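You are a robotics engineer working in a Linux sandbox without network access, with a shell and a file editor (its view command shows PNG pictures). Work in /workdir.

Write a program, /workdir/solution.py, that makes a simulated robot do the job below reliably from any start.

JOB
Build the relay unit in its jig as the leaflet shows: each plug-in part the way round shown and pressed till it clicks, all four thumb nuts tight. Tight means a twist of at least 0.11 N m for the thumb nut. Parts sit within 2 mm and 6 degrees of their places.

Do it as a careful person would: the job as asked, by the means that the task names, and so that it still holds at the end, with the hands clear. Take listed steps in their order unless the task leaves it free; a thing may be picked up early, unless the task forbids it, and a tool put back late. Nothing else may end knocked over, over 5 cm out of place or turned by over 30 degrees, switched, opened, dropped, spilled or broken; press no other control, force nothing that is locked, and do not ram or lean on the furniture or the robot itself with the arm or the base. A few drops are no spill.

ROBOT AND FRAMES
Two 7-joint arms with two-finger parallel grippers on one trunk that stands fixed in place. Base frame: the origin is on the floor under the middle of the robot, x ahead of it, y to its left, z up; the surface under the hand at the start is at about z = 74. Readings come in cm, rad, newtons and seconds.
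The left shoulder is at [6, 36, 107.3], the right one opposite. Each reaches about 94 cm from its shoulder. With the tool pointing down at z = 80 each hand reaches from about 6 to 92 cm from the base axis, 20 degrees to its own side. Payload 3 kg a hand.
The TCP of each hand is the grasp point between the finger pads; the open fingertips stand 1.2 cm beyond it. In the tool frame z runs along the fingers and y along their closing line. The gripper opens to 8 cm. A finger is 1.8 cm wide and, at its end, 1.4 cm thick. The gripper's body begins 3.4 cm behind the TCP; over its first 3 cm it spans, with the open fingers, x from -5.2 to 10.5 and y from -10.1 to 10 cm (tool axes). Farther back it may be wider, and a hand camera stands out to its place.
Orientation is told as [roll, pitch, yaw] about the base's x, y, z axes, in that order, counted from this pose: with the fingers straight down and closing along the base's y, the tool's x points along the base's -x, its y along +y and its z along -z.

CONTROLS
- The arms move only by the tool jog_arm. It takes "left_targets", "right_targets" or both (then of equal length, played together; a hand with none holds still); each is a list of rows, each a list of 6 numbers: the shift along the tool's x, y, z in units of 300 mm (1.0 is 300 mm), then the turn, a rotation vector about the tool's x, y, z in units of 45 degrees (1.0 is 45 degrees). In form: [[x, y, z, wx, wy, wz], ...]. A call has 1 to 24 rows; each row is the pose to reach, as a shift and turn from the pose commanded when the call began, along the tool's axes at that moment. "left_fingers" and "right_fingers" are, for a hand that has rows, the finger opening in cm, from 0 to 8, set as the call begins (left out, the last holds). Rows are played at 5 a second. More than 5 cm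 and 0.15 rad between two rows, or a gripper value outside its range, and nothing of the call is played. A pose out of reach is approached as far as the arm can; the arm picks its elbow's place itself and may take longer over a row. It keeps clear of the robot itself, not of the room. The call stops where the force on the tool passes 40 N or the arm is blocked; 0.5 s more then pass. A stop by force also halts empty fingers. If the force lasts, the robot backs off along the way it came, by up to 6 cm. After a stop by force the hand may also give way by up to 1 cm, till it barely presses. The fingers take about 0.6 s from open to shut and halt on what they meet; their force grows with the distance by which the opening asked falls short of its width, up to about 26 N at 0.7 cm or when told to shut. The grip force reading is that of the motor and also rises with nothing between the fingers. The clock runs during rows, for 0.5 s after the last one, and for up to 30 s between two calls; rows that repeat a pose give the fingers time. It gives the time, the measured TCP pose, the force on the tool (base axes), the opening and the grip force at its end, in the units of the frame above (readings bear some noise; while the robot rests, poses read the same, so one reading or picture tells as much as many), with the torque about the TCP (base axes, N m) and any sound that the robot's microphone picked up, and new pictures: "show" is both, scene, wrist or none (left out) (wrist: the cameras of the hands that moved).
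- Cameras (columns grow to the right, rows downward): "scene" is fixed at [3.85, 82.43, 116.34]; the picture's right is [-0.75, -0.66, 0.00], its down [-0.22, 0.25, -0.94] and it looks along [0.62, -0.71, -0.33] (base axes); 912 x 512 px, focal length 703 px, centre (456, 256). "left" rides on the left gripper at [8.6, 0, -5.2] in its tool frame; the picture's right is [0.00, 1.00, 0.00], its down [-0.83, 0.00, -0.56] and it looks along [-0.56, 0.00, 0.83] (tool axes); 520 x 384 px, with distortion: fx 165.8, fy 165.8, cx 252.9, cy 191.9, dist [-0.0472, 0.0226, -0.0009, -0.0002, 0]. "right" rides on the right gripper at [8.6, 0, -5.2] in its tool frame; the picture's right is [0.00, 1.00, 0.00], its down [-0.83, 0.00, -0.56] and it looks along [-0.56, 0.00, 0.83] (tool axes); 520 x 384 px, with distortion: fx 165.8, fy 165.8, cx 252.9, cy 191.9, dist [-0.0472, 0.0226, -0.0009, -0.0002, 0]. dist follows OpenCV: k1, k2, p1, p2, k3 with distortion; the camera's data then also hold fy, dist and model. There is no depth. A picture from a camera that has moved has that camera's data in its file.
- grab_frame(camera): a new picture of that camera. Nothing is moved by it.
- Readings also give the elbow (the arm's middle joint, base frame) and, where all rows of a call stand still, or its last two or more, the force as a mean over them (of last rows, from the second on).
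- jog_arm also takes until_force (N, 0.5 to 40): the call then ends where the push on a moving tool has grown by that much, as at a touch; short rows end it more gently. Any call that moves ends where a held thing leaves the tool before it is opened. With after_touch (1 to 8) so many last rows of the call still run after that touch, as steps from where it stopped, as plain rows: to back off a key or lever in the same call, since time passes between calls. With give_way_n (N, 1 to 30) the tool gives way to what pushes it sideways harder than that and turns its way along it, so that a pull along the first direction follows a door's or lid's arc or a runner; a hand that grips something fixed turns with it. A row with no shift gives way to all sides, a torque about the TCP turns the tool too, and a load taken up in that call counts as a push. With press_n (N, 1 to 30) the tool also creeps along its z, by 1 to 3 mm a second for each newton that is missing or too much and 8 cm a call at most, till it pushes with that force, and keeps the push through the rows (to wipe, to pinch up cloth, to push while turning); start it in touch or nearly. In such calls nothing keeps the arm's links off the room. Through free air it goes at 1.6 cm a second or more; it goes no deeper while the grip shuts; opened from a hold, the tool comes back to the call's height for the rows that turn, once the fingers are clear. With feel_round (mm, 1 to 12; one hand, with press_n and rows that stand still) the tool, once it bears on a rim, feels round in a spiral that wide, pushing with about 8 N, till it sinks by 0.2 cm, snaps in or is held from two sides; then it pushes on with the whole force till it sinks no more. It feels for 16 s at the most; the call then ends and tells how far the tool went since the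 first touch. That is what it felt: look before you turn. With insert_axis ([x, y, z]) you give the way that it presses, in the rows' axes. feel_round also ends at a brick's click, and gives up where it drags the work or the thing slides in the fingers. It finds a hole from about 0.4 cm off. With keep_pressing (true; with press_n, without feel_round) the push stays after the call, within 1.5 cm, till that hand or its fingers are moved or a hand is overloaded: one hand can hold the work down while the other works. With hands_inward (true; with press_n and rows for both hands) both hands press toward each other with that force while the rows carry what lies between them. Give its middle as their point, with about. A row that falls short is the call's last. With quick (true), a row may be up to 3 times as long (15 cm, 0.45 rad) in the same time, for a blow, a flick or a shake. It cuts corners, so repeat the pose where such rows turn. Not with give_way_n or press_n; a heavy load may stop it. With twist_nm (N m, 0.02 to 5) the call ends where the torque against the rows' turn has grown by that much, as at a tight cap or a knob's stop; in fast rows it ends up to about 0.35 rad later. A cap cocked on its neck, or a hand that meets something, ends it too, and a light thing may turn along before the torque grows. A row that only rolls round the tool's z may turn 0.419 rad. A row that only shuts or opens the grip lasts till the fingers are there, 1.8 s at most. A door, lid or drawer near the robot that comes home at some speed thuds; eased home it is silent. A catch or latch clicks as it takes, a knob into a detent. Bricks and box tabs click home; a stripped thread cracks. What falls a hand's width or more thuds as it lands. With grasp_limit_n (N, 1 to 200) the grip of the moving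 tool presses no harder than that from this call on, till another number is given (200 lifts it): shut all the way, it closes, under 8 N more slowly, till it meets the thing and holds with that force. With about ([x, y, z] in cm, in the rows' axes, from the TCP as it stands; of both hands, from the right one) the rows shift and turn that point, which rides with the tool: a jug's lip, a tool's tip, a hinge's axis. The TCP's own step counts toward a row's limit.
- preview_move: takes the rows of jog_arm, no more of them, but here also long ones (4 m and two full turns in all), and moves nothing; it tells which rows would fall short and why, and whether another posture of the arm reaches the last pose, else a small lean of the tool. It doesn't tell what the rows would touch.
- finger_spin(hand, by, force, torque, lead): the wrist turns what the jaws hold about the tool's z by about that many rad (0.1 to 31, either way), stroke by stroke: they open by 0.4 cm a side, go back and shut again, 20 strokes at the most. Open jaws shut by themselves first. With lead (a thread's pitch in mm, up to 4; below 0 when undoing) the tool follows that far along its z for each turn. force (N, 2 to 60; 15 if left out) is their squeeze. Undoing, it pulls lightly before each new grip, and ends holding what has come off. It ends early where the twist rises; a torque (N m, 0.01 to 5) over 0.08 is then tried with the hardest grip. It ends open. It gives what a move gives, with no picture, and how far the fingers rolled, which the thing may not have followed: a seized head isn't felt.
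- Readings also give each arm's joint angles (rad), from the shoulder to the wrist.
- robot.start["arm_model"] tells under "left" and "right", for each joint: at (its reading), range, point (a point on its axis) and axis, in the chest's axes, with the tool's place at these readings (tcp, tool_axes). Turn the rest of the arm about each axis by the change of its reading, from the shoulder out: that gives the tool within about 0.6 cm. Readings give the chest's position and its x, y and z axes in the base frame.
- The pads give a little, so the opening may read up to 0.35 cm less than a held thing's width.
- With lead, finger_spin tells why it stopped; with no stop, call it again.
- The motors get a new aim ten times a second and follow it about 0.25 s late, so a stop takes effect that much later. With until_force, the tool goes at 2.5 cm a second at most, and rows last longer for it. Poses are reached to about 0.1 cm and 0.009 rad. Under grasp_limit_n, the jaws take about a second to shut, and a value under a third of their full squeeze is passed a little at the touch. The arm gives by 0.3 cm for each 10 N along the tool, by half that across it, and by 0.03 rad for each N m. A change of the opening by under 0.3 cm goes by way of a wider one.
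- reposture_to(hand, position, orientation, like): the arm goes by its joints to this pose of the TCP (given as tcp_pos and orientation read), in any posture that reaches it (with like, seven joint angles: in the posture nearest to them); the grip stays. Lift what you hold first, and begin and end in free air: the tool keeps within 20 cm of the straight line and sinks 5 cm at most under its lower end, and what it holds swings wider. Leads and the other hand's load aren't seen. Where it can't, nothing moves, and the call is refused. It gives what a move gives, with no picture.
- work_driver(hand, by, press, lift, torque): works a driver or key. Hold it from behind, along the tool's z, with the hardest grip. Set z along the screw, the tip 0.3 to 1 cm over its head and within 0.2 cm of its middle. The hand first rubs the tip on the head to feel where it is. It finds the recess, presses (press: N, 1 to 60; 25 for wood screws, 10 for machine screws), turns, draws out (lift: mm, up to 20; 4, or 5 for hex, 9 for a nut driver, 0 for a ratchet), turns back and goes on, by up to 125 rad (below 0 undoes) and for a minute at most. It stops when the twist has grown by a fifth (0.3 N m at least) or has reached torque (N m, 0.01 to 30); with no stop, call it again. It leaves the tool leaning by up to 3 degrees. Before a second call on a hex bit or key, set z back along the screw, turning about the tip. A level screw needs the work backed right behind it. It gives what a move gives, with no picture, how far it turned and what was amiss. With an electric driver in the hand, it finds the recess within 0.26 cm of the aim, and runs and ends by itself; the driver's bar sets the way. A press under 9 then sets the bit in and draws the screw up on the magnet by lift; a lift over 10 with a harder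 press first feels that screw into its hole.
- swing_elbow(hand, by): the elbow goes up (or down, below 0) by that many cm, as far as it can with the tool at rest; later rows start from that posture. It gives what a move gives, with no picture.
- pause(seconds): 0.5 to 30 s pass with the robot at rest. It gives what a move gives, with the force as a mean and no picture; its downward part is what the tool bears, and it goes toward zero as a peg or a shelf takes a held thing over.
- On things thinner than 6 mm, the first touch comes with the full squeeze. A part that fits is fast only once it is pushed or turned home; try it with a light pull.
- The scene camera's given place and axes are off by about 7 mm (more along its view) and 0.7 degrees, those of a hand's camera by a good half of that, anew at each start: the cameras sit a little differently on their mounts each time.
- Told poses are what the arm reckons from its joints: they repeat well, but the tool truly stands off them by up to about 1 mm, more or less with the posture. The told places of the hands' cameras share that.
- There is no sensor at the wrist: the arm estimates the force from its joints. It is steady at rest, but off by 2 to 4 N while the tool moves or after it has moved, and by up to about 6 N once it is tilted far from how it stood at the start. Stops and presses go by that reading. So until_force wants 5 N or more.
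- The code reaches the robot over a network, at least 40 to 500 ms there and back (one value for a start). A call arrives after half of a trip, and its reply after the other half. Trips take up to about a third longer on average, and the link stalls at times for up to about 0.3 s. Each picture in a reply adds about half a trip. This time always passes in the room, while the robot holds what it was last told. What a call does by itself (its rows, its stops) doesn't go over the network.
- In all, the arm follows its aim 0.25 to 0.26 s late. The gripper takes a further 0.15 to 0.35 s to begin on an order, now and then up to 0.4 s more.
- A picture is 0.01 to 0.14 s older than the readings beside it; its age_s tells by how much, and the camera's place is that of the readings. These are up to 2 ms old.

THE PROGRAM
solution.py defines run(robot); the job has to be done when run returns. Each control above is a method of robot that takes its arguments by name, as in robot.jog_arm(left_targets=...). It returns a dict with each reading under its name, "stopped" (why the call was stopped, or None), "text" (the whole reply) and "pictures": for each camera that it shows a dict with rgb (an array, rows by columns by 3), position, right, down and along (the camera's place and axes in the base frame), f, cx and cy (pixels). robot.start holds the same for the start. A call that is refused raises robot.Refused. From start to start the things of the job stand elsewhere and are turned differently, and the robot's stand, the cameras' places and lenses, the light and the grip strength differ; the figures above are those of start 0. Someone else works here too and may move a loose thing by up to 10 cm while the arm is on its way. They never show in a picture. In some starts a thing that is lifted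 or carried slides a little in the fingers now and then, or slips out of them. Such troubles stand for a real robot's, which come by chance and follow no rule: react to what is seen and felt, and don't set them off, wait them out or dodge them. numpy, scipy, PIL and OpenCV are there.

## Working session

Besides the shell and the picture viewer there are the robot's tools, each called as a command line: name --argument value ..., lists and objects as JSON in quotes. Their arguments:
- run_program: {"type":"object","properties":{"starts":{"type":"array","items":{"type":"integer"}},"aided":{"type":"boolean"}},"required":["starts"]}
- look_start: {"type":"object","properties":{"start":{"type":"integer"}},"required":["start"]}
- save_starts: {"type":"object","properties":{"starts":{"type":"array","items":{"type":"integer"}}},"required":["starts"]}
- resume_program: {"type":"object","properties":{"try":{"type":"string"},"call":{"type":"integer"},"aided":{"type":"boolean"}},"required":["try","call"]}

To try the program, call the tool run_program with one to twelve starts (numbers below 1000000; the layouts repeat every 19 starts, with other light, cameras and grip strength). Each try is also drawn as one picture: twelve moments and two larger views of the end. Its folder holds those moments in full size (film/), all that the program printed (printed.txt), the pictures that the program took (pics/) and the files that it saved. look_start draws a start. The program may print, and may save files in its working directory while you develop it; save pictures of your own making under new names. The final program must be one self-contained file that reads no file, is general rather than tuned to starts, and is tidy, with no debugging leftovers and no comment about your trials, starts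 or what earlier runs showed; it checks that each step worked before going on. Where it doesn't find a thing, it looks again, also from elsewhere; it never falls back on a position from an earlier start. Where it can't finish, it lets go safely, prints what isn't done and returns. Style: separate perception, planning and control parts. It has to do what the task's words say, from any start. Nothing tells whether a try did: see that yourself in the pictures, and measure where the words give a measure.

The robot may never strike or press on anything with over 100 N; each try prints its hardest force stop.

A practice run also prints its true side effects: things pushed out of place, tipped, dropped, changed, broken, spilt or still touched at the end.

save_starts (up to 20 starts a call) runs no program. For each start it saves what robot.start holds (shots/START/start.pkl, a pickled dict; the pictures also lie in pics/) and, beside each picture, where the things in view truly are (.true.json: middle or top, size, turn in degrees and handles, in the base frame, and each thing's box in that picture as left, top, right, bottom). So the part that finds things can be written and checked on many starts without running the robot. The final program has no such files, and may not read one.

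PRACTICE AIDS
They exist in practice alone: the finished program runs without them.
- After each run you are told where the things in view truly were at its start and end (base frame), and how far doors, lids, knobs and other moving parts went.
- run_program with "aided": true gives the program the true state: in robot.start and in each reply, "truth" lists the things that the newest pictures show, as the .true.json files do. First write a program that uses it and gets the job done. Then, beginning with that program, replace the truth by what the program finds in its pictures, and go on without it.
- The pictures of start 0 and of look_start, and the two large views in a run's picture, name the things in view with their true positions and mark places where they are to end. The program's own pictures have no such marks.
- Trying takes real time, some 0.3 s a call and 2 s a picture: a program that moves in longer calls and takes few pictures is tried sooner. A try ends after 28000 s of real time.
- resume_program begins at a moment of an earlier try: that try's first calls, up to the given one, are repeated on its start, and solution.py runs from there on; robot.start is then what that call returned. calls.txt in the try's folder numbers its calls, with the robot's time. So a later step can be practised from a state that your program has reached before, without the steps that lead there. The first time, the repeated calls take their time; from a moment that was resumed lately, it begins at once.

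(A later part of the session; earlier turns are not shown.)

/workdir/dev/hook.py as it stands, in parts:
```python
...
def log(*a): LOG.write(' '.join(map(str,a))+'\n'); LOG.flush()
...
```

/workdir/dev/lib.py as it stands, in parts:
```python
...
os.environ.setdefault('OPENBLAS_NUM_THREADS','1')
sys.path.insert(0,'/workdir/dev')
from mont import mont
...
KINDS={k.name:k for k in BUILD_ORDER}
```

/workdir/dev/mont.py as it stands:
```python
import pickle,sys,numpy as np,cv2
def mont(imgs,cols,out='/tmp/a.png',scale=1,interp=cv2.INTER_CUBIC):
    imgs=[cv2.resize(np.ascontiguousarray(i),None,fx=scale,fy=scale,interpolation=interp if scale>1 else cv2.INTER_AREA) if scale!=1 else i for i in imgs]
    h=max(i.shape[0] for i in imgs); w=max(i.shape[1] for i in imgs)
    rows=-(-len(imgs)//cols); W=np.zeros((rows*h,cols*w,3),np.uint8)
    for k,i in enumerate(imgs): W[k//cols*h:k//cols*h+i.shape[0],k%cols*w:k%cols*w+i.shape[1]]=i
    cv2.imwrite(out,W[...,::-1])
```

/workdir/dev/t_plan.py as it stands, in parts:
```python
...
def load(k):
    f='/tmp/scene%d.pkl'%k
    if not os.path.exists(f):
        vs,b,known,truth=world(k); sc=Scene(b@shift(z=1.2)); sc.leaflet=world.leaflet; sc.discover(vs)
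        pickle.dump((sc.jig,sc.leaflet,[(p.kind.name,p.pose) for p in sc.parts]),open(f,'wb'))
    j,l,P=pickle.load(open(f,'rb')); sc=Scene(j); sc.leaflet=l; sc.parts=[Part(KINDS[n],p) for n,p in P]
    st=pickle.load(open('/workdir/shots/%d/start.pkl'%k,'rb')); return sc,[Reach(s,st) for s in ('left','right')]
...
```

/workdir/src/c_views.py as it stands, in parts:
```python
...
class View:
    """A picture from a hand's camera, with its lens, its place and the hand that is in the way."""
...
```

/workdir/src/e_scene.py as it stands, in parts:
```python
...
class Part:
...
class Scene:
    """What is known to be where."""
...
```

run_program --starts '[2,14,17]' --aided true

```text
start 2: the program ran to its end; ended at 422 s after 194 calls; force stops 0; side effects: none; picture: runs/013_start2/film.png
truly, at the start (base frame, cm): main board middle [69.5, 29.0, 75.5], turned -22.0 degrees; long spacer middle [56.2, -25.1, 76.0], turned 25.0 degrees; long spacer middle [37.2, -36.2, 76.0], turned 109.0 degrees; long spacer middle [77.1, -45.8, 76.0], turned -37.0 degrees; long spacer middle [41.9, -48.6, 76.0], turned 166.0 degrees; guard cover middle [66.4, -35.3, 76.0], turned -90.0 degrees; plug-in relay middle [36.7, 7.7, 75.5], turned -175.0 degrees; plug-in relay middle [42.6, 0.5, 75.5], turned -179.0 degrees; plug-in relay middle [71.1, -8.8, 75.5], turned 76.0 degrees; plug-in relay middle [81.3, 15.1, 75.5], turned 33.0 degrees; red fuse middle [35.4, 13.1, 75.3], turned -86.0 degrees; yellow fuse middle [51.6, -12.8, 75.3], turned 7.0 degrees; logic card middle [55.8, 12.6, 76.2], turned -90.0 degrees; power converter middle [42.0, -6.0, 75.3], turned 162.0 degrees; terminal plug middle [51.1, -2.6, 75.3], turned -152.0 degrees; terminal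 plug middle [37.2, 29.1, 75.2], turned -159.0 degrees
truly, at the end (base frame, cm): main board middle [60.3, -11.1, 77.5], turned -90.0 degrees; long spacer middle [56.2, -25.1, 76.0], turned 25.0 degrees; long spacer middle [37.2, -36.2, 76.0], turned 109.0 degrees; long spacer middle [77.1, -45.8, 76.0], turned -37.0 degrees; long spacer middle [41.9, -48.6, 76.0], turned 166.0 degrees; guard cover middle [66.4, -35.3, 76.0], turned -90.0 degrees; plug-in relay middle [39.3, -20.6, 74.6], turned -29.0 degrees; plug-in relay middle [63.4, -6.6, 78.0], turned -90.0 degrees; plug-in relay middle [63.4, -9.6, 78.0], turned -90.0 degrees; plug-in relay middle [81.3, 15.1, 75.5], turned 33.0 degrees; red fuse middle [35.4, 13.1, 75.3], turned -86.0 degrees; yellow fuse middle [51.6, -12.8, 75.3], turned 7.0 degrees; logic card middle [55.8, 12.6, 76.2], turned -90.0 degrees; power converter middle [42.0, -6.0, 75.3], turned 162.0 degrees; terminal plug middle [51.1, -2.6, 75.3], turned -152.0 degrees; terminal plug middle [37.2, 29.1, 75.2], turned -159.0 degrees
Stopped: a relay could not be fitted. Not fitted: 2 x relay, 1 x yellow fuse, 1 x red fuse, 1 x power converter, 1 x logic card, 2 x terminal plug, 4 x spacer, 1 x guard cover, 4 x thumb nut.

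start 14: the program ran to its end; ended at 722 s after 351 calls; force stops 0; side effects: none; picture: runs/013_start14/film.png
truly, at the start (base frame, cm): main board middle [77.1, 30.4, 76.5], turned -105.0 degrees; long spacer middle [73.4, -9.6, 76.0], turned 53.0 degrees; long spacer middle [49.3, -2.7, 76.0], turned 164.0 degrees; long spacer middle [42.8, -35.6, 76.0], turned -175.0 degrees; long spacer middle [42.1, -9.6, 76.0], turned -41.0 degrees; guard cover middle [67.1, -27.7, 76.0], turned 96.0 degrees; plug-in relay middle [65.6, 20.0, 75.7], turned 108.0 degrees; plug-in relay middle [53.4, 39.9, 75.5], turned 77.0 degrees; plug-in relay middle [61.9, 42.1, 75.5], turned 33.0 degrees; plug-in relay middle [45.8, 7.0, 75.5], turned 138.0 degrees; red fuse middle [41.0, 8.8, 75.3], turned 125.0 degrees; yellow fuse middle [74.3, 4.9, 75.3], turned -170.0 degrees; logic card middle [55.8, 22.6, 76.2], turned -90.0 degrees; power converter middle [37.6, -4.2, 75.3], turned 160.0 degrees; terminal plug middle [58.1, 32.3, 75.7], turned 95.0 degrees; terminal plug middle [34.5, 9.7, 75.2], turned -4.0 degrees
truly, at the end (base frame, cm): main board middle [60.3, -0.9, 77.5], turned -90.0 degrees; long spacer middle [64.9, 6.1, 78.2], turned 85.0 degrees; long spacer middle [64.9, -8.0, 78.2], turned 126.0 degrees; long spacer middle [55.8, -8.8, 78.2], turned -173.0 degrees; long spacer middle [55.8, 6.8, 78.2], turned -84.0 degrees; guard cover middle [60.3, -0.9, 81.2], turned -90.0 degrees; plug-in relay middle [63.4, 3.6, 78.0], turned -90.0 degrees; plug-in relay middle [63.4, -5.4, 78.0], turned -90.0 degrees; plug-in relay middle [63.4, -2.4, 78.0], turned -90.0 degrees; plug-in relay middle [63.4, 0.6, 78.0], turned -90.0 degrees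; red fuse middle [59.5, 2.8, 77.8], turned -90.0 degrees; yellow fuse middle [59.5, 5.5, 77.8], turned 90.0 degrees; logic card middle [59.5, -4.5, 78.2], turned -90.0 degrees; power converter middle [59.5, -7.4, 77.8], turned -90.0 degrees; terminal plug middle [55.9, 2.3, 77.7], turned -90.0 degrees; terminal plug middle [55.9, -4.1, 77.7], turned -90.0 degrees
The relay unit is built.

start 17: the program ran to its end; ended at 709 s after 314 calls; force stops 0; side effects: none; picture: runs/013_start17/film.png
truly, at the start (base frame, cm): main board middle [73.8, 25.0, 76.5], turned -90.0 degrees; long spacer middle [48.8, 4.4, 76.0], turned -140.0 degrees; long spacer middle [36.4, -13.6, 76.0], turned -28.0 degrees; long spacer middle [50.7, -33.1, 76.5], turned -47.0 degrees; long spacer middle [61.0, -38.7, 76.0], turned 40.0 degrees; guard cover middle [67.3, -26.1, 76.0], turned -88.0 degrees; plug-in relay middle [84.6, 26.2, 75.5], turned -51.0 degrees; plug-in relay middle [72.8, 6.8, 75.5], turned 146.0 degrees; plug-in relay middle [55.2, 12.9, 75.5], turned -4.0 degrees; plug-in relay middle [44.2, 10.6, 75.5], turned -154.0 degrees; red fuse middle [62.5, 35.6, 75.6], turned -8.0 degrees; yellow fuse middle [41.1, 16.4, 75.3], turned 8.0 degrees; logic card middle [55.8, 22.6, 76.2], turned -90.0 degrees; power converter middle [52.1, 41.3, 75.3], turned 123.0 degrees; terminal plug middle [43.9, -1.6, 75.2], turned -124.0 degrees; terminal plug middle [49.6, -2.1, 75.2], turned 73.0 degrees
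truly, at the end (base frame, cm): main board middle [60.2, -0.9, 77.5], turned -90.0 degrees; long spacer middle [48.8, 4.4, 76.0], turned -140.0 degrees; long spacer middle [36.4, -13.6, 76.0], turned -28.0 degrees; long spacer middle [50.7, -33.1, 76.5], turned -47.0 degrees; long spacer middle [61.0, -38.7, 76.0], turned 40.0 degrees; guard cover middle [67.3, -26.1, 76.0], turned -88.0 degrees; plug-in relay middle [63.3, 3.6, 78.0], turned -89.0 degrees; plug-in relay middle [63.3, -2.4, 78.0], turned -90.0 degrees; plug-in relay middle [63.3, -5.4, 78.1], turned -90.0 degrees; plug-in relay middle [63.3, 0.6, 78.1], turned -90.0 degrees; red fuse middle [59.4, 2.8, 77.8], turned 90.0 degrees; yellow fuse middle [59.4, 5.5, 77.8], turned 90.0 degrees; logic card middle [59.4, -4.5, 78.2], turned -90.0 degrees; power converter middle [59.4, -7.4, 77.8], turned -90.0 degrees; terminal plug middle [41.4, 3.3, 74.7], turned 180.0 degrees; terminal plug middle [55.8, 2.3, 77.7], turned -89.0 degrees
Stopped: a terminal plug could not be fitted. Not fitted: 1 x terminal plug, 4 x spacer, 1 x guard cover, 4 x thumb nut.
```

```bash
cd /workdir; grep -v '^   #' runs/013_start2/log.txt | cut -c1-230 | tail -n +4
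```

```text
== main board after call 34, t 81 real 91
  PLAN left main board [69.52 28.87 75.43] lean 0 -> (0, 0) cost 0.9 depth 1.50 w 2.36 tilts [0, 0] 1s
  confirm v [15, 16] q0.85 s0.85 [-0.   -0.01 -0.03  0.09  0.04  0.06] [69.51 28.85 75.39] lean 0
  inhand v17 s0.84 [ 0.01 -0.06  0.    0.14  0.05 -0.02] origin moved [ 0.02 -0.06  0.  ]
  seat [-0.04 -0.05 -0.01 -0.01  0.01  0.02]
  inhand v18 s0.82 [ 0.   -0.    0.   -0.02  0.04 -0.01] origin moved [ 0. -0.  0.]
  seat [-0.05 -0.05 -0.03 -0.01 -0.    0.08]
  home True at [ 0.1   0.03 -0.06  0.18 -0.05  0.23]
  SEATED? main board v19 ('s0.79', array([ 0.03, -0.06, -0.05, -0.04, -0.11,  0.4 ]))
== relay after call 54, t 151 real 127
  PLAN right relay [71.03 -8.93 75.48] lean 0 -> (-1.5, 3.1) cost 1.2 depth 1.50 w 1.24 tilts [0, 0] 0s
  confirm v [20, 21] q0.89 s0.89 [ 0.09 -0.02  0.01  0.03 -0.04 -0.14] [71.07 -8.85 75.49] lean 0
  inhand v22 s0.85 [-0.02  0.02  0.06 -0.08  1.76  0.04] origin moved [0.06 0.02 0.06]
  seat [ 0.09 -0.04 -0.03 -0.    0.02  0.06]
  inhand v23 s0.80 [ 0.02 -0.   -0.01  0.04  0.08 -0.05] origin moved [ 0.03 -0.   -0.01]
  seat [ 0.07 -0.05 -0.05  0.14 -0.04  0.08]
  home True at [-0.07  0.03 -0.04  0.11  0.23  0.26]
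  SEATED? relay v24 ('s0.90', array([ 0.05,  0.01, -0.05,  1.31, -0.14,  0.44]))
== relay after call 75, t 192 real 154
  PLAN right relay [42.61  0.38 75.5 ] lean 0 -> (-4.5, 3.1) cost 1.5 depth 1.50 w 2.85 tilts [0, 0] 0s
  confirm v [25, 26] q0.90 s0.90 [ 0.   -0.05  0.01 -0.03  0.06  0.72] [42.6   0.43 75.51] lean 0
!! Setback: the right hand fell short: stopped in row 1 (right hand): the held thing left the tool; the commanded pose is now the measured one.
== relay after call 86, t 213 real 166
  discover [27, 28, 29] [('relay', [42.5, 0.5, 75.5], 0)] missing []
  PLAN left relay [42.51  0.46 75.5 ] lean 0 -> (-4.5, 3.1) cost 1.5 depth 1.50 w 2.85 tilts [0, 0] 0s
  confirm v [30, 31] q0.89 s0.89 [-0.06 -0.08  0.03  0.01 -0.04 -0.4 ] [42.57  0.53 75.53] lean 0
  inhand v32 s0.82 [ 0.03 -0.07  0.01 -0.34 -0.93  0.02] origin moved [-0.01 -0.05  0.01]
  seat [-0.01 -0.08 -0.01 -0.02 -0.03  0.15]
  inhand v33 s0.79 [ 0.04 -0.   -0.02 -0.05 -0.99 -0.06] origin moved [-0.01  0.   -0.02]
  seat [-0.03 -0.07  0.01  0.04 -0.08  0.17]
  home True at [ 0.08 -0.04 -0.06  0.07 -0.1   0.12]
  SEATED? relay v34 ('s0.72', array([-0.  , -0.05,  0.01,  0.27, -1.85, -0.33]))
== relay after call 110, t 262 real 199
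  PLAN right relay [36.67  7.66 75.49] lean 0 -> (4.5, 3.1) cost 1.7 depth 1.50 w 2.85 tilts [0, 0] 0s
  confirm v [35, 36] q0.89 s0.89 [ 0.03 -0.01  0.02 -0.02  0.    0.1 ] [36.64  7.66 75.51] lean 0
  inhand v37 s0.84 [ 0.06  0.04  0.02  0.17 -1.56  0.05] origin moved [-0.01  0.03  0.02]
  seat [ 0.01  0.   -0.04 -0.03  0.04  0.07]
  inhand v38 s0.80 [-0.2  -0.05 -0.08 -0.2  29.16 -0.01] origin moved [ 1.09 -0.04 -0.4 ]
  seat [-0.02  0.   -0.05 -0.05 -0.03  0.07]
!! Setback: the relay has slid too far in the fingers.
  inhand v39 s0.61 [-0.02 -0.04  0.01  0.02  0.25 -0.02] origin moved [-0.01 -0.04  0.01]
== relay after call 132, t 308 real 234
  PLAN right relay [ 38.39 -20.08  75.54] lean 0 -> (4.5, 3.1) cost 2.4 depth 1.50 w 2.85 tilts [0, 0] 1s
!! Setback: the right hand finds no free way.
== relay after call 134, t 311 real 237
  PLAN right relay [ 38.39 -20.08  75.54] lean 0 -> (4.5, 3.1) cost 2.4 depth 1.50 w 2.85 tilts [0, 0] 1s
!! Setback: the right hand finds no free way.
== relay after call 136, t 314 real 239
  PLAN right relay [ 38.39 -20.08  75.54] lean 0 -> (4.5, 3.1) cost 2.4 depth 1.50 w 2.85 tilts [0, 0] 1s
!! Setback: the right hand finds no free way.
== relay after call 138, t 318 real 242
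  PLAN right relay [ 38.39 -20.08  75.54] lean 0 -> (4.5, 3.1) cost 2.4 depth 1.50 w 2.85 tilts [0, 0] 1s
!! Setback: the right hand finds no free way.
== relay after call 140, t 321 real 244
  PLAN right relay [ 38.39 -20.08  75.54] lean 0 -> (4.5, 3.1) cost 2.4 depth 1.50 w 2.85 tilts [0, 0] 1s
!! Setback: the right hand finds no free way.
== relay after call 142, t 325 real 247
  PLAN right relay [ 38.39 -20.08  75.54] lean 0 -> (4.5, 3.1) cost 2.4 depth 1.50 w 2.85 tilts [0, 0] 1s
!! Setback: the right hand finds no free way.
== relay after call 144, t 328 real 250
  PLAN right relay [ 38.39 -20.08  75.54] lean 0 -> (4.5, 3.1) cost 2.4 depth 1.50 w 2.85 tilts [0, 0] 1s
!! Setback: the right hand finds no free way.
== relay after call 146, t 331 real 253
  PLAN right relay [ 38.39 -20.08  75.54] lean 0 -> (4.5, 3.1) cost 2.4 depth 1.50 w 2.85 tilts [0, 0] 1s
!! Setback: the right hand finds no free way.
== relay after call 148, t 335 real 256
  PLAN right relay [ 38.39 -20.08  75.54] lean 0 -> (4.5, 3.1) cost 2.4 depth 1.50 w 2.85 tilts [0, 0] 1s
!! Setback: the right hand finds no free way.
== relay after call 150, t 338 real 258
  PLAN right relay [ 38.39 -20.08  75.54] lean 0 -> (4.5, 3.1) cost 2.4 depth 1.50 w 2.85 tilts [0, 0] 1s
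!! Setback: the right hand finds no free way.
== relay after call 152, t 342 real 262
  PLAN right relay [ 38.39 -20.08  75.54] lean 0 -> (4.5, 3.1) cost 2.4 depth 1.50 w 2.85 tilts [0, 0] 1s
!! Setback: the right hand finds no free way.
== relay after call 154, t 345 real 264
  PLAN right relay [ 38.39 -20.08  75.54] lean 0 -> (4.5, 3.1) cost 2.4 depth 1.50 w 2.85 tilts [0, 0] 1s
!! Setback: the right hand finds no free way.
== relay after call 156, t 349 real 268
  PLAN right relay [ 38.39 -20.08  75.54] lean 0 -> (4.5, 3.1) cost 2.4 depth 1.50 w 2.85 tilts [0, 0] 1s
!! Setback: the right hand finds no free way.
== relay after call 158, t 353 real 272
  PLAN right relay [ 38.39 -20.08  75.54] lean 0 -> (4.5, 3.1) cost 2.4 depth 1.50 w 2.85 tilts [0, 0] 1s
!! Setback: the right hand finds no free way.
== relay after call 160, t 356 real 275
  PLAN right relay [ 38.39 -20.08  75.54] lean 0 -> (4.5, 3.1) cost 2.4 depth 1.50 w 2.85 tilts [0, 0] 1s
!! Setback: the right hand finds no free way.
== relay after call 162, t 360 real 278
  PLAN right relay [ 38.39 -20.08  75.54] lean 0 -> (4.5, 3.1) cost 2.4 depth 1.50 w 2.85 tilts [0, 0] 1s
!! Setback: the right hand finds no free way.
== relay after call 164, t 364 real 281
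  PLAN right relay [ 38.39 -20.08  75.54] lean 0 -> (4.5, 3.1) cost 2.4 depth 1.50 w 2.85 tilts [0, 0] 1s
!! Setback: the right hand finds no free way.
== relay after call 166, t 367 real 284
  PLAN right relay [ 38.39 -20.08  75.54] lean 0 -> (4.5, 3.1) cost 2.4 depth 1.50 w 2.85 tilts [0, 0] 1s
!! Setback: the right hand finds no free way.
== relay after call 168, t 371 real 287
  PLAN right relay [ 38.39 -20.08  75.54] lean 0 -> (4.5, 3.1) cost 2.4 depth 1.50 w 2.85 tilts [0, 0] 1s
!! Setback: the right hand finds no free way.
== relay after call 170, t 375 real 290
  PLAN right relay [ 38.39 -20.08  75.54] lean 0 -> (4.5, 3.1) cost 2.4 depth 1.50 w 2.85 tilts [0, 0] 1s
!! Setback: the right hand finds no free way.
== relay after call 172, t 378 real 293
  PLAN right relay [ 38.39 -20.08  75.54] lean 0 -> (4.5, 3.1) cost 2.4 depth 1.50 w 2.85 tilts [0, 0] 1s
!! Setback: the right hand finds no free way.
== relay after call 174, t 382 real 297
  PLAN right relay [ 38.39 -20.08  75.54] lean 0 -> (4.5, 3.1) cost 2.4 depth 1.50 w 2.85 tilts [0, 0] 1s
!! Setback: the right hand finds no free way.
== relay after call 176, t 385 real 300
  PLAN right relay [ 38.39 -20.08  75.54] lean 0 -> (4.5, 3.1) cost 2.4 depth 1.50 w 2.85 tilts [0, 0] 1s
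!! Setback: the right hand finds no free way.
== relay after call 178, t 389 real 303
  PLAN right relay [ 38.39 -20.08  75.54] lean 0 -> (4.5, 3.1) cost 2.4 depth 1.50 w 2.85 tilts [0, 0] 1s
!! Setback: the right hand finds no free way.
== relay after call 180, t 392 real 306
  PLAN right relay [ 38.39 -20.08  75.54] lean 0 -> (4.5, 3.1) cost 2.4 depth 1.50 w 2.85 tilts [0, 0] 1s
!! Setback: the right hand finds no free way.
== relay after call 182, t 396 real 309
  PLAN right relay [ 38.39 -20.08  75.54] lean 0 -> (4.5, 3.1) cost 2.4 depth 1.50 w 2.85 tilts [0, 0] 1s
!! Setback: the right hand finds no free way.
== relay after call 184, t 399 real 312
  PLAN right relay [ 38.39 -20.08  75.54] lean 0 -> (4.5, 3.1) cost 2.4 depth 1.50 w 2.85 tilts [0, 0] 1s
!! Setback: the right hand finds no free way.
== relay after call 186, t 403 real 315
  PLAN right relay [ 38.39 -20.08  75.54] lean 0 -> (4.5, 3.1) cost 2.4 depth 1.50 w 2.85 tilts [0, 0] 1s
!! Setback: the right hand finds no free way.
== relay after call 188, t 407 real 318
  PLAN right relay [ 38.39 -20.08  75.54] lean 0 -> (4.5, 3.1) cost 2.4 depth 1.50 w 2.85 tilts [0, 0] 1s
!! Setback: the right hand finds no free way.
== relay after call 190, t 410 real 321
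  PLAN right relay [ 38.39 -20.08  75.54] lean 0 -> (4.5, 3.1) cost 2.4 depth 1.50 w 2.85 tilts [0, 0] 1s
!! Setback: the right hand finds no free way.
!! Stopped: a relay could not be fitted. Not fitted: 2 x relay, 1 x yellow fuse, 1 x red fuse, 1 x power converter, 1 x logic card, 2 x terminal plug, 4 x spacer, 1 x guard cover, 4 x thumb nut.
END real 327
```

```bash
cd /workdir && grep -E '^!!|END|==|discover' runs/013_start14/log.txt | cut -c1-160 | tail -n +2 | grep -v '==' ; echo; grep -v '^   #' runs/013_start17/log.txt | grep -E '^!!|END|PLAN|discover|confirm' | cut -c1-200 | tail -n +2
```

```text
!! Setback: the right hand finds no free way.
!! The relay unit is built.
END real 659

  PLAN left main board [73.75 25.11 76.51] lean 0 -> (0, 0) cost 0.9 depth 1.50 w 2.36 tilts [0, 0] 0s
  confirm v [15, 16] q0.82 s0.82 [ 0.03  0.   -0.09  0.41 -0.07  0.04] [73.75 25.07 76.43] lean 0
  PLAN left relay [44.14 10.68 75.53] lean 0 -> (-1.5, 3.1) cost 1.1 depth 1.50 w 1.24 tilts [0, 0] 0s
  confirm v [20, 21] q0.94 s0.94 [ 0.01 -0.04  0.02 -0.06  0.05 -0.06] [44.11 10.71 75.55] lean 0
  PLAN right relay [55.16 12.91 75.52] lean 0 -> (4.5, 3.1) cost 1.9 depth 1.50 w 1.24 tilts [0, 0] 2s
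  confirm v [25, 26] q0.97 s0.97 [-0.04 -0.06  0.05  0.   -0.06 -0.66] [55.11 12.84 75.57] lean 0
  PLAN left relay [84.53 26.3  75.58] lean 0 -> (-4.5, 3.1) cost 2.1 depth 1.50 w 2.85 tilts [0, 0] 1s
  confirm v [30, 31] q0.86 s0.86 [-0.01 -0.05 -0.08  0.01 -0.03 -0.35] [84.49 26.27 75.51] lean 0
  PLAN left relay [72.75  6.85 75.49] lean 0 -> ('STAGE', array([41.27,  5.06]), 0) cost 1.9 depth 1.50 w 2.85 tilts [0, 0] 2s
  confirm v [35, 36] q0.89 s0.89 [-0.03  0.   -0.01 -0.    0.04  0.03] [72.78  6.83 75.48] lean 0
  PLAN left relay [41.34  5.01 75.5 ] lean 0 -> (1.5, 3.1) cost 1.8 depth 1.50 w 1.24 tilts [0, 0] 0s
  confirm v [38, 39] q0.96 s0.96 [ 0.06 -0.    0.05  0.31 -0.24  0.03] [41.35  5.07 75.55] lean 0
  PLAN left yellow fuse [41.09 16.47 75.4 ] lean 0 -> (-6.4, -0.8) cost 1.3 depth 1.50 w 0.84 tilts [0, 0] 0s
  confirm v [43, 44] q0.94 s0.94 [ 0.   -0.   -0.03 -0.03 -0.05  0.19] [41.1  16.47 75.37] lean 0
  PLAN left red fuse [62.45 35.63 75.6 ] lean 16 -> (-3.7, -0.8) cost 1.2 depth 1.50 w 0.84 tilts [16, 0] 0s
  confirm v [48, 49, 50, 51] q0.78 s0.78 [ 0.02 -0.01  0.01  0.47  0.25  0.5 ] [62.43 35.65 75.61] lean 16
  PLAN left power converter [52.11 41.29 75.33] lean 0 -> (6.6, -0.8) cost 1.1 depth 1.50 w 1.53 tilts [0, 0] 0s
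  confirm v [55, 56] q0.84 s0.84 [-0.05  0.01  0.02 -0.    0.03  0.29] [52.12 41.24 75.34] lean 0
  PLAN left logic card [55.76 22.73 76.26] lean 0 -> (3.6, -0.8) cost 1.2 depth 1.50 w 0.72 tilts [0, 0] 0s
  confirm v [60, 61] q0.94 s0.94 [ 0.09  0.02  0.   -0.04  0.05  0.35] [55.78 22.64 76.26] lean 0
  PLAN right terminal plug [43.88 -1.59 75.24] lean 0 -> (-3.2, -4.4) cost 3.1 depth 0.75 w 3.13 tilts [0, 0] 2s
  confirm v [65, 66] q0.95 s0.95 [ 0.04 -0.01 -0.   -1.96 -0.05 -0.13] [43.89 -1.65 75.24] lean 2
!! Setback: the terminal plug does not go into its seat.
  PLAN right terminal plug [41.33 -0.93 75.17] lean 0 -> (-3.2, -4.4) cost 3.0 depth 0.60 w 3.13 tilts [0, 0] 3s
  confirm v [74, 75] q0.47 s0.53 [  -0.06   -0.51   -0.06    1.7    -9.02 -178.58] [41.59 -0.63 75.1 ] lean 6
!! Setback: the terminal plug is no longer where it was.
  discover [76, 77, 78] [('terminal plug', [41.8, -0.1, 74.7], 90)] missing []
  PLAN right terminal plug [49.54 -2.02 75.23] lean 0 -> (-3.2, -4.4) cost 3.2 depth 0.60 w 3.13 tilts [0, 0] 1s
  confirm v [79, 80] q0.99 s0.99 [-0.03  0.02  0.01  1.86 -0.82 -0.02] [49.54 -2.06 75.23] lean 2
  PLAN left terminal plug [41.77 -0.13 74.75] lean 90 -> ('STAGE', array([38.27,  2.06]), 4) cost 8.5 depth 0.90 w 3.13 tilts [30, 56] 3s
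  confirm v [84, 85, 86, 87] q0.94 s0.94 [ 0.01  0.01  0.05  0.01  0.04 -0.01] [41.79 -0.08 74.76] lean 90
!! Setback: the left hand fell short: out of reach.
  PLAN left terminal plug [41.31  3.31 74.73] lean 90 -> ('STAGE', array([38.27,  2.06]), 4) cost 8.6 depth 0.90 w 3.13 tilts [30, 56] 3s
!! Setback: the left hand finds no free way.
  PLAN left terminal plug [41.31  3.31 74.73] lean 90 -> ('STAGE', array([38.27,  2.06]), 4) cost 8.6 depth 0.90 w 3.13 tilts [30, 56] 3s
!! Setback: the left hand finds no free way.
  PLAN left terminal plug [41.31  3.31 74.73] lean 90 -> ('STAGE', array([38.27,  2.06]), 4) cost 8.6 depth 0.90 w 3.13 tilts [30, 56] 2s
!! Setback: the left hand finds no free way.
  PLAN left terminal plug [41.31  3.31 74.73] lean 90 -> ('STAGE', array([38.27,  2.06]), 4) cost 8.6 depth 0.90 w 3.13 tilts [30, 56] 2s
!! Setback: the left hand finds no free way.
  PLAN left terminal plug [41.31  3.31 74.73] lean 90 -> ('STAGE', array([38.27,  2.06]), 4) cost 8.6 depth 0.90 w 3.13 tilts [30, 56] 2s
!! Setback: the left hand finds no free way.
  PLAN left terminal plug [41.31  3.31 74.73] lean 90 -> ('STAGE', array([38.27,  2.06]), 4) cost 8.6 depth 0.90 w 3.13 tilts [30, 56] 2s
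!! Setback: the left hand finds no free way.
  PLAN left terminal plug [41.31  3.31 74.73] lean 90 -> ('STAGE', array([38.27,  2.06]), 4) cost 8.6 depth 0.90 w 3.13 tilts [30, 56] 2s
!! Setback: the left hand finds no free way.
  PLAN left terminal plug [41.31  3.31 74.73] lean 90 -> ('STAGE', array([38.27,  2.06]), 4) cost 8.6 depth 0.90 w 3.13 tilts [30, 56] 2s
!! Setback: the left hand finds no free way.
  PLAN left terminal plug [41.31  3.31 74.73] lean 90 -> ('STAGE', array([38.27,  2.06]), 4) cost 8.6 depth 0.90 w 3.13 tilts [30, 56] 2s
!! Setback: the left hand finds no free way.
  PLAN left terminal plug [41.31  3.31 74.73] lean 90 -> ('STAGE', array([38.27,  2.06]), 4) cost 8.6 depth 0.90 w 3.13 tilts [30, 56] 2s
!! Setback: the left hand finds no free way.
  PLAN left terminal plug [41.31  3.31 74.73] lean 90 -> ('STAGE', array([38.27,  2.06]), 4) cost 8.6 depth 0.90 w 3.13 tilts [30, 56] 3s
!! Setback: the left hand finds no free way.
  PLAN left terminal plug [41.31  3.31 74.73] lean 90 -> ('STAGE', array([38.27,  2.06]), 4) cost 8.6 depth 0.90 w 3.13 tilts [30, 56] 3s
!! Setback: the left hand finds no free way.
  PLAN left terminal plug [41.31  3.31 74.73] lean 90 -> ('STAGE', array([38.27,  2.06]), 4) cost 8.6 depth 0.90 w 3.13 tilts [30, 56] 2s
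!! Setback: the left hand finds no free way.
  PLAN left terminal plug [41.31  3.31 74.73] lean 90 -> ('STAGE', array([38.27,  2.06]), 4) cost 8.6 depth 0.90 w 3.13 tilts [30, 56] 2s
!! Setback: the left hand finds no free way.
  PLAN left terminal plug [41.31  3.31 74.73] lean 90 -> ('STAGE', array([38.27,  2.06]), 4) cost 8.6 depth 0.90 w 3.13 tilts [30, 56] 2s
!! Setback: the left hand finds no free way.
  PLAN left terminal plug [41.31  3.31 74.73] lean 90 -> ('STAGE', array([38.27,  2.06]), 4) cost 8.6 depth 0.90 w 3.13 tilts [30, 56] 2s
!! Setback: the left hand finds no free way.
  PLAN left terminal plug [41.31  3.31 74.73] lean 90 -> ('STAGE', array([38.27,  2.06]), 4) cost 8.6 depth 0.90 w 3.13 tilts [30, 56] 2s
!! Setback: the left hand finds no free way.
  PLAN left terminal plug [41.31  3.31 74.73] lean 90 -> ('STAGE', array([38.27,  2.06]), 4) cost 8.6 depth 0.90 w 3.13 tilts [30, 56] 2s
!! Setback: the left hand finds no free way.
!! Stopped: a terminal plug could not be fitted. Not fitted: 1 x terminal plug, 4 x spacer, 1 x guard cover, 4 x thumb nut.
END real 705
```

```bash
cd /workdir && cat > dev/seg.sh <<'E'
#!/bin/bash
# seg.sh RUN FROM TO : log lines between call numbers
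awk -v a=$2 -v b=$3 '/^   #/{n=substr($1,2)+0} n>=a&&n<=b' /workdir/runs/$1/log.txt | sed -e 's/; the commanded pose is now the measured one//' -e "s/jog_ar //" -e "s/stopped in row/STOP/" -e "s/ (\(left\|right\) hand)//" -e "s/'//g" -e 's/, / /g' -e 's/  */ /g' | cut -c1-${4:-220}
E
chmod +x dev/seg.sh; cat >> dev/lib.py <<'E'
def rview(run,i):
    d,s,truth=pickle.load(open('/workdir/runs/%s/v/%03d.pkl'%(run,i),'rb')); v=View.__new__(View); v.__dict__.update(d); v.truth=truth; sc=None
    if s: sc=Scene(s[0]); sc.leaflet=s[1]; sc.parts,sc.lost=([Part(KINDS[n],p,q) for n,p,q in Q] for Q in s[2:])
    v.scene=sc; return v
E
cat > dev/show.py <<'E'
"""show.py RUN ids... [z]  (z: zoom on the fingers)"""
import sys; sys.path.insert(0,'/workdir/dev')
from lib import *
run=None; ims=[]; z='z' in sys.argv
for a in sys.argv[1:]:
    if 'start' in a: run=a
    elif a!='z':
        v=rview(run,int(a)); im=v.raw[::-1,::-1]
        im=cv2.resize(im[60:220,170:360],None,fx=2.4,fy=2.4,interpolation=cv2.INTER_CUBIC) if z else im.copy()
        cv2.putText(im,a,(4,16),0,.5,(255,255,0),1); ims.append(im)
mont(ims,min(len(ims),4 if z else 3))
E
dev/seg.sh 013_start2 78 82; dev/seg.sh 013_start2 115 133; echo; dev/seg.sh 013_start17 1 400 | awk '/== terminal plug/{c++} c==1'; python3 dev/show.py 013_start2 37 38 39 40 013_start17 67 68 70 73
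```

```text
 #79 t203 r 8 {right_fingers: 4.25} [42.63 0.36 80.12] F [-1.5 1.0 -0.2] Mz 0.0 w 4.25 0.0 
 confirm v [25 26] q0.90 s0.90 [ 0. -0.05 0.01 -0.03 0.06 0.72] [42.6 0.43 75.51] lean 0
 #81 t205 r 2 {right_fingers: 4.25} [42.58 0.41 78.78] F [-0.8 1.1 0.3] Mz 0.02 w 4.25 0.0 
 #82 t207 r 8 {until_force: 8} [42.61 0.45 76.7] F [-1.0 0.6 1.0] Mz 0.05 w 4.25 0.1 
 #115 t278 r 8 {right_fingers: 4.25} [36.73 7.66 80.08] F [-1.7 0.6 -0.1] Mz 0.07 w 4.29 0.1 
 confirm v [35 36] q0.89 s0.89 [ 0.03 -0.01 0.02 -0.02 0. 0.1 ] [36.64 7.66 75.51] lean 0
 #117 t280 r 2 {right_fingers: 4.25} [36.72 7.68 78.79] F [-2.0 0.5 1.1] Mz 0.06 w 4.29 0.1 
 #118 t282 r 8 {until_force: 8} [36.64 7.63 76.62] F [-2.5 0.7 0.2] Mz -0.05 w 4.29 0.0 
 #119 t284 r 1 {right_fingers: 0.0} [36.65 7.62 76.61] F [-1.9 1.4 0.6] Mz -0.07 w 2.84 25.3 
 #120 t286 r 5 [36.7 7.65 80.14] F [-2.2 0.3 -2.3] Mz 0.06 w 2.84 25.6 
 #121 t290 r 20 [63.41 -15.61 82.23] F [-1.8 1.7 0.5] Mz 0.05 w 2.84 24.8 
 inhand v37 s0.84 [ 0.06 0.04 0.02 0.17 -1.56 0.05] origin moved [-0.01 0.03 0.02]
 seat [ 0.01 0. -0.04 -0.03 0.04 0.07]
 #123 t292 r 5 [63.52 -15.55 79.93] F [-1.3 0.8 1.4] Mz 0.05 w 2.84 25.3 
 inhand v38 s0.80 [-0.2 -0.05 -0.08 -0.2 29.16 -0.01] origin moved [ 1.09 -0.04 -0.4 ]
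 seat [-0.02 0. -0.05 -0.05 -0.03 0.07]
!! Setback: the relay has slid too far in the fingers.
 #125 t294 r 1 {right_fingers: 0.0} [63.52 -15.56 79.94] F [-1.2 0.7 1.1] Mz 0.08 w 2.84 25.1 
 #126 t296 r 6 [63.48 -15.51 84.39] F [-1.3 -0.1 -0.7] Mz 0.03 w 2.84 24.9 
 #127 t300 r 19 [38.39 -20.13 79.0] F [-1.2 1.1 -0.7] Mz 0.02 w 2.84 25.5 
 inhand v39 s0.61 [-0.02 -0.04 0.01 0.02 0.25 -0.02] origin moved [-0.01 -0.04 0.01]
 #129 t302 r 3 [38.51 -20.2 77.04] F [-1.9 1.1 1.4] Mz 0.0 w 2.84 25.4 
 #130 t304 r 6 {until_force: 5} [38.53 -20.2 76.49] F [-0.4 0.9 1.9] Mz 0.04 w 2.84 24.5 STOP 6: the force on the tool changed by as much as was asked; the commanded pose now lies on the rows line as far along as the too
 #131 t306 r 1 {right_fingers: 3.29} [38.52 -20.2 76.48] F [-0.9 0.7 0.2] Mz 0.06 w 3.23 0.0 
 #132 t308 r 6 [39.85 -20.99 79.53] F [-2.8 1.1 0.3] Mz 0.01 w 3.23 0.2 
== relay after call 132 t 308 real 234
 PLAN right relay [ 38.39 -20.08 75.54] lean 0 -> (4.5 3.1) cost 2.4 depth 1.50 w 2.85 tilts [0 0] 1s
 #133 t311 r 10 {right_fingers: 4.25} [39.15 -13.6 83.19] F [-2.2 0.3 -0.2] Mz 0.01 w 4.25 0.0 
!! Setback: the right hand finds no free way.
== relay after call 134 t 311 real 237
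 PLAN right relay [ 38.39 -20.08 75.54] lean 0 -> (4.5 3.1) cost 2.4 depth 1.50 w 2.85 tilts [0 0] 1s

== terminal plug after call 220 t 476 real 367
 PLAN right terminal plug [43.88 -1.59 75.24] lean 0 -> (-3.2 -4.4) cost 3.1 depth 0.75 w 3.13 tilts [0 0] 2s
 #221 t484 l 24 [37.8 57.82 102.16] F [1.9 -0.9 -0.5] Mz 0.02 w 1.03 0.0 
 #222 t490 r 24 {right_fingers: 4.53} [38.22 2.35 95.45] F [1.0 -1.5 1.1] Mz -0.03 w 4.52 0.1 
 #223 t492 r 7 {right_fingers: 4.53} [38.05 2.31 82.62] F [1.8 1.0 0.5] Mz -0.02 w 4.52 0.1 
 #225 t495 r 8 {right_fingers: 4.53} [43.84 -1.57 79.57] F [1.8 -0.7 0.7] Mz -0.13 w 4.52 0.0 
 confirm v [65 66] q0.95 s0.95 [ 0.04 -0.01 -0. -1.96 -0.05 -0.13] [43.89 -1.65 75.24] lean 2
 #227 t497 r 2 {right_fingers: 4.53} [43.98 -1.62 78.15] F [1.8 1.3 0.4] Mz -0.1 w 4.52 0.1 
 #228 t499 r 5 {until_force: 8} [43.94 -1.64 76.78] F [0.8 -0.7 1.7] Mz -0.14 w 4.52 0.1 
 #229 t501 r 1 {right_fingers: 0.0} [43.94 -1.65 76.79] F [0.8 -0.9 1.1] Mz -0.15 w 3.09 44.0 
 #230 t502 r 5 [43.95 -1.64 80.3] F [1.8 0.0 0.0] Mz -0.16 w 3.09 44.5 
 #231 t506 r 12 [55.9 2.35 82.43] F [-0.1 0.1 1.2] Mz -0.07 w 3.09 43.5 
 inhand v67 s0.87 [-0.03 0.01 0.03 0.06 1.11 0.08] origin moved [0.02 0.01 0.03]
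 seat [ 0.02 0.03 -0.02 0.02 0.09 -0.11]
 #233 t508 r 5 [55.99 2.34 80.11] F [1.7 -1.4 0.2] Mz -0.01 w 3.09 44.3 
 inhand v68 s0.87 [ 0.69 0.02 0.76 0.11 -39.11 -0.13] origin moved [-1.09 0.01 0.12]
 seat [-0. 0.04 -0.05 -0.02 0.01 -0.17]
 #235 t511 r 8 [54.86 2.38 80.14] F [0.7 -1.9 -0.6] Mz 0.05 w 3.09 43.8 
 #236 t512 r 3 [54.93 2.25 80.0] F [0.4 0.5 0.0] Mz -0.07 w 3.09 43.6 
 #237 t515 r 8 {until_force: 6} [54.98 2.34 79.41] F [-0.8 1.2 -0.1] Mz -0.13 w 3.09 44.5 STOP 8: the force on the tool changed by as much as was asked; the commanded pose now lies on the rows line as far along as the to
 #238 t530 r 3 {press_n: 18 feel_round: 4} [54.29 2.1 79.13] F [-0.9 1.7 0.1] Mz -0.24 w 3.09 44.1 STOP 3: it sank and bears again or is held from two sides the right tool went since the first touch: [-0.68 -0.25 -0.24]
 home False at [ 0.21 -0.59 -0.31 1.4 0.53 0.97]
 #239 t533 r 8 [54.92 2.26 82.6] F [-1.4 1.0 -0.6] Mz -0.24 w 3.09 44.2 
 inhand v69 s0.89 [ 0.08 0. 0.03 0.02 -1.84 0. ] origin moved [-0.01 0. -0. ]
 seat [ 0.17 -0.12 -0.11 0.01 0.01 0.13]
 #241 t535 r 5 [54.75 2.17 80.23] F [-0.5 1.3 -0.4] Mz -0.14 w 3.09 44.3 
 inhand v70 s0.83 [ 0.01 0. -0. -0.01 -0.31 0.01] origin moved [-0. 0. -0.01]
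 seat [ 0.19 -0.1 -0.1 0.05 0.02 0.13]
 #243 t537 r 3 [54.72 2.18 79.98] F [-0.6 1.2 -0.7] Mz -0.17 w 3.09 43.8 
 #244 t539 r 8 {until_force: 6} [54.71 2.17 79.36] F [-0.5 1.1 1.6] Mz -0.08 w 3.09 44.1 STOP 7: the force on the tool changed by as much as was asked; the commanded pose now lies on the rows line as far along as the too
 #245 t556 r 3 {press_n: 18 feel_round: 4} [53.98 2.18 79.07] F [2.4 1.3 5.7] Mz -0.13 w 3.09 43.7 the right tool went since the first touch: [-0.77 -0.01 -0.26]
 home False at [-0.06 -0.69 -0.28 1.01 0.52 1.14]
 #246 t559 r 8 [54.66 2.14 82.26] F [0.4 -0.2 -2.7] Mz -0.19 w 3.09 43.8 
 inhand v71 s0.83 [ 0.02 -0. -0.01 0.02 -0.14 -0.02] origin moved [ 0.01 -0. -0.01]
 seat [ 0.13 -0.09 -0.09 0.02 -0.01 0.02]
 #248 t561 r 5 [54.69 2.3 80.17] F [0.6 1.7 -2.1] Mz -0.24 w 3.09 44.2 
 inhand v72 s0.87 [ 0. 0. -0.01 0.01 0.02 -0. ] origin moved [ 0. 0. -0.01]
 seat [ 0.14 -0.1 -0.08 0.01 0.01 0.08]
 #250 t563 r 3 [54.74 2.18 79.95] F [-0.1 0.4 -2.5] Mz -0.17 w 3.09 43.9 
 #251 t565 r 7 {until_force: 6} [54.71 2.2 79.35] F [-1.8 0.0 0.3] Mz -0.04 w 3.09 44.1 STOP 7: the force on the tool changed by as much as was asked; the commanded pose now lies on the rows line as far along as the tool
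 #252 t576 r 3 {press_n: 18 feel_round: 4} [54.21 2.15 79.11] F [1.8 2.0 0.5] Mz -0.28 w 3.09 43.8 STOP 3: it sank and bears again or is held from two sides the right tool went since the first touch: [-0.52 -0.08 -0.22]
 home False at [ 0.05 -0.41 -0.24 1.8 0.55 -0.52]
 #253 t578 r 8 [54.76 2.14 82.65] F [0.4 -0.2 -1.1] Mz -0.17 w 3.09 43.7 
!! Setback: the terminal plug does not go into its seat.
 #254 t579 r 1 {right_fingers: 0.0} [54.76 2.14 82.65] F [0.1 -0.1 -1.0] Mz -0.18 w 3.09 43.7 
 #255 t581 r 4 [54.78 2.16 84.83] F [-0.3 0.3 -3.0] Mz -0.24 w 3.09 44.3 
 #256 t586 r 24 [41.85 0.06 79.47] F [2.6 0.4 0.6] Mz -0.17 w 3.09 43.8 
 #257 t588 r 3 [41.84 0.07 79.49] F [2.5 1.0 1.3] Mz -0.17 w 3.09 44.1 
 inhand v73 s0.99 [ 0.02 0.01 0. 0.05 -0.2 -0.01] origin moved [ 0.01 0. -0. ]
 #259 t590 r 3 [41.86 0.01 77.52] F [0.6 -1.5 1.1] Mz -0.08 w 3.09 43.8 
 #260 t591 r 6 {until_force: 5} [41.89 0.04 76.85] F [1.3 -0.1 -0.3] Mz -0.18 w 3.09 43.9 
 #261 t593 r 1 {right_fingers: 3.54} [41.89 0.05 76.86] F [1.3 0.0 1.1] Mz -0.18 w 3.5 0.0 
 #262 t595 r 5 [42.8 1.55 78.92] F [1.2 -1.0 1.6] Mz -0.27 w 3.5 0.0 
```

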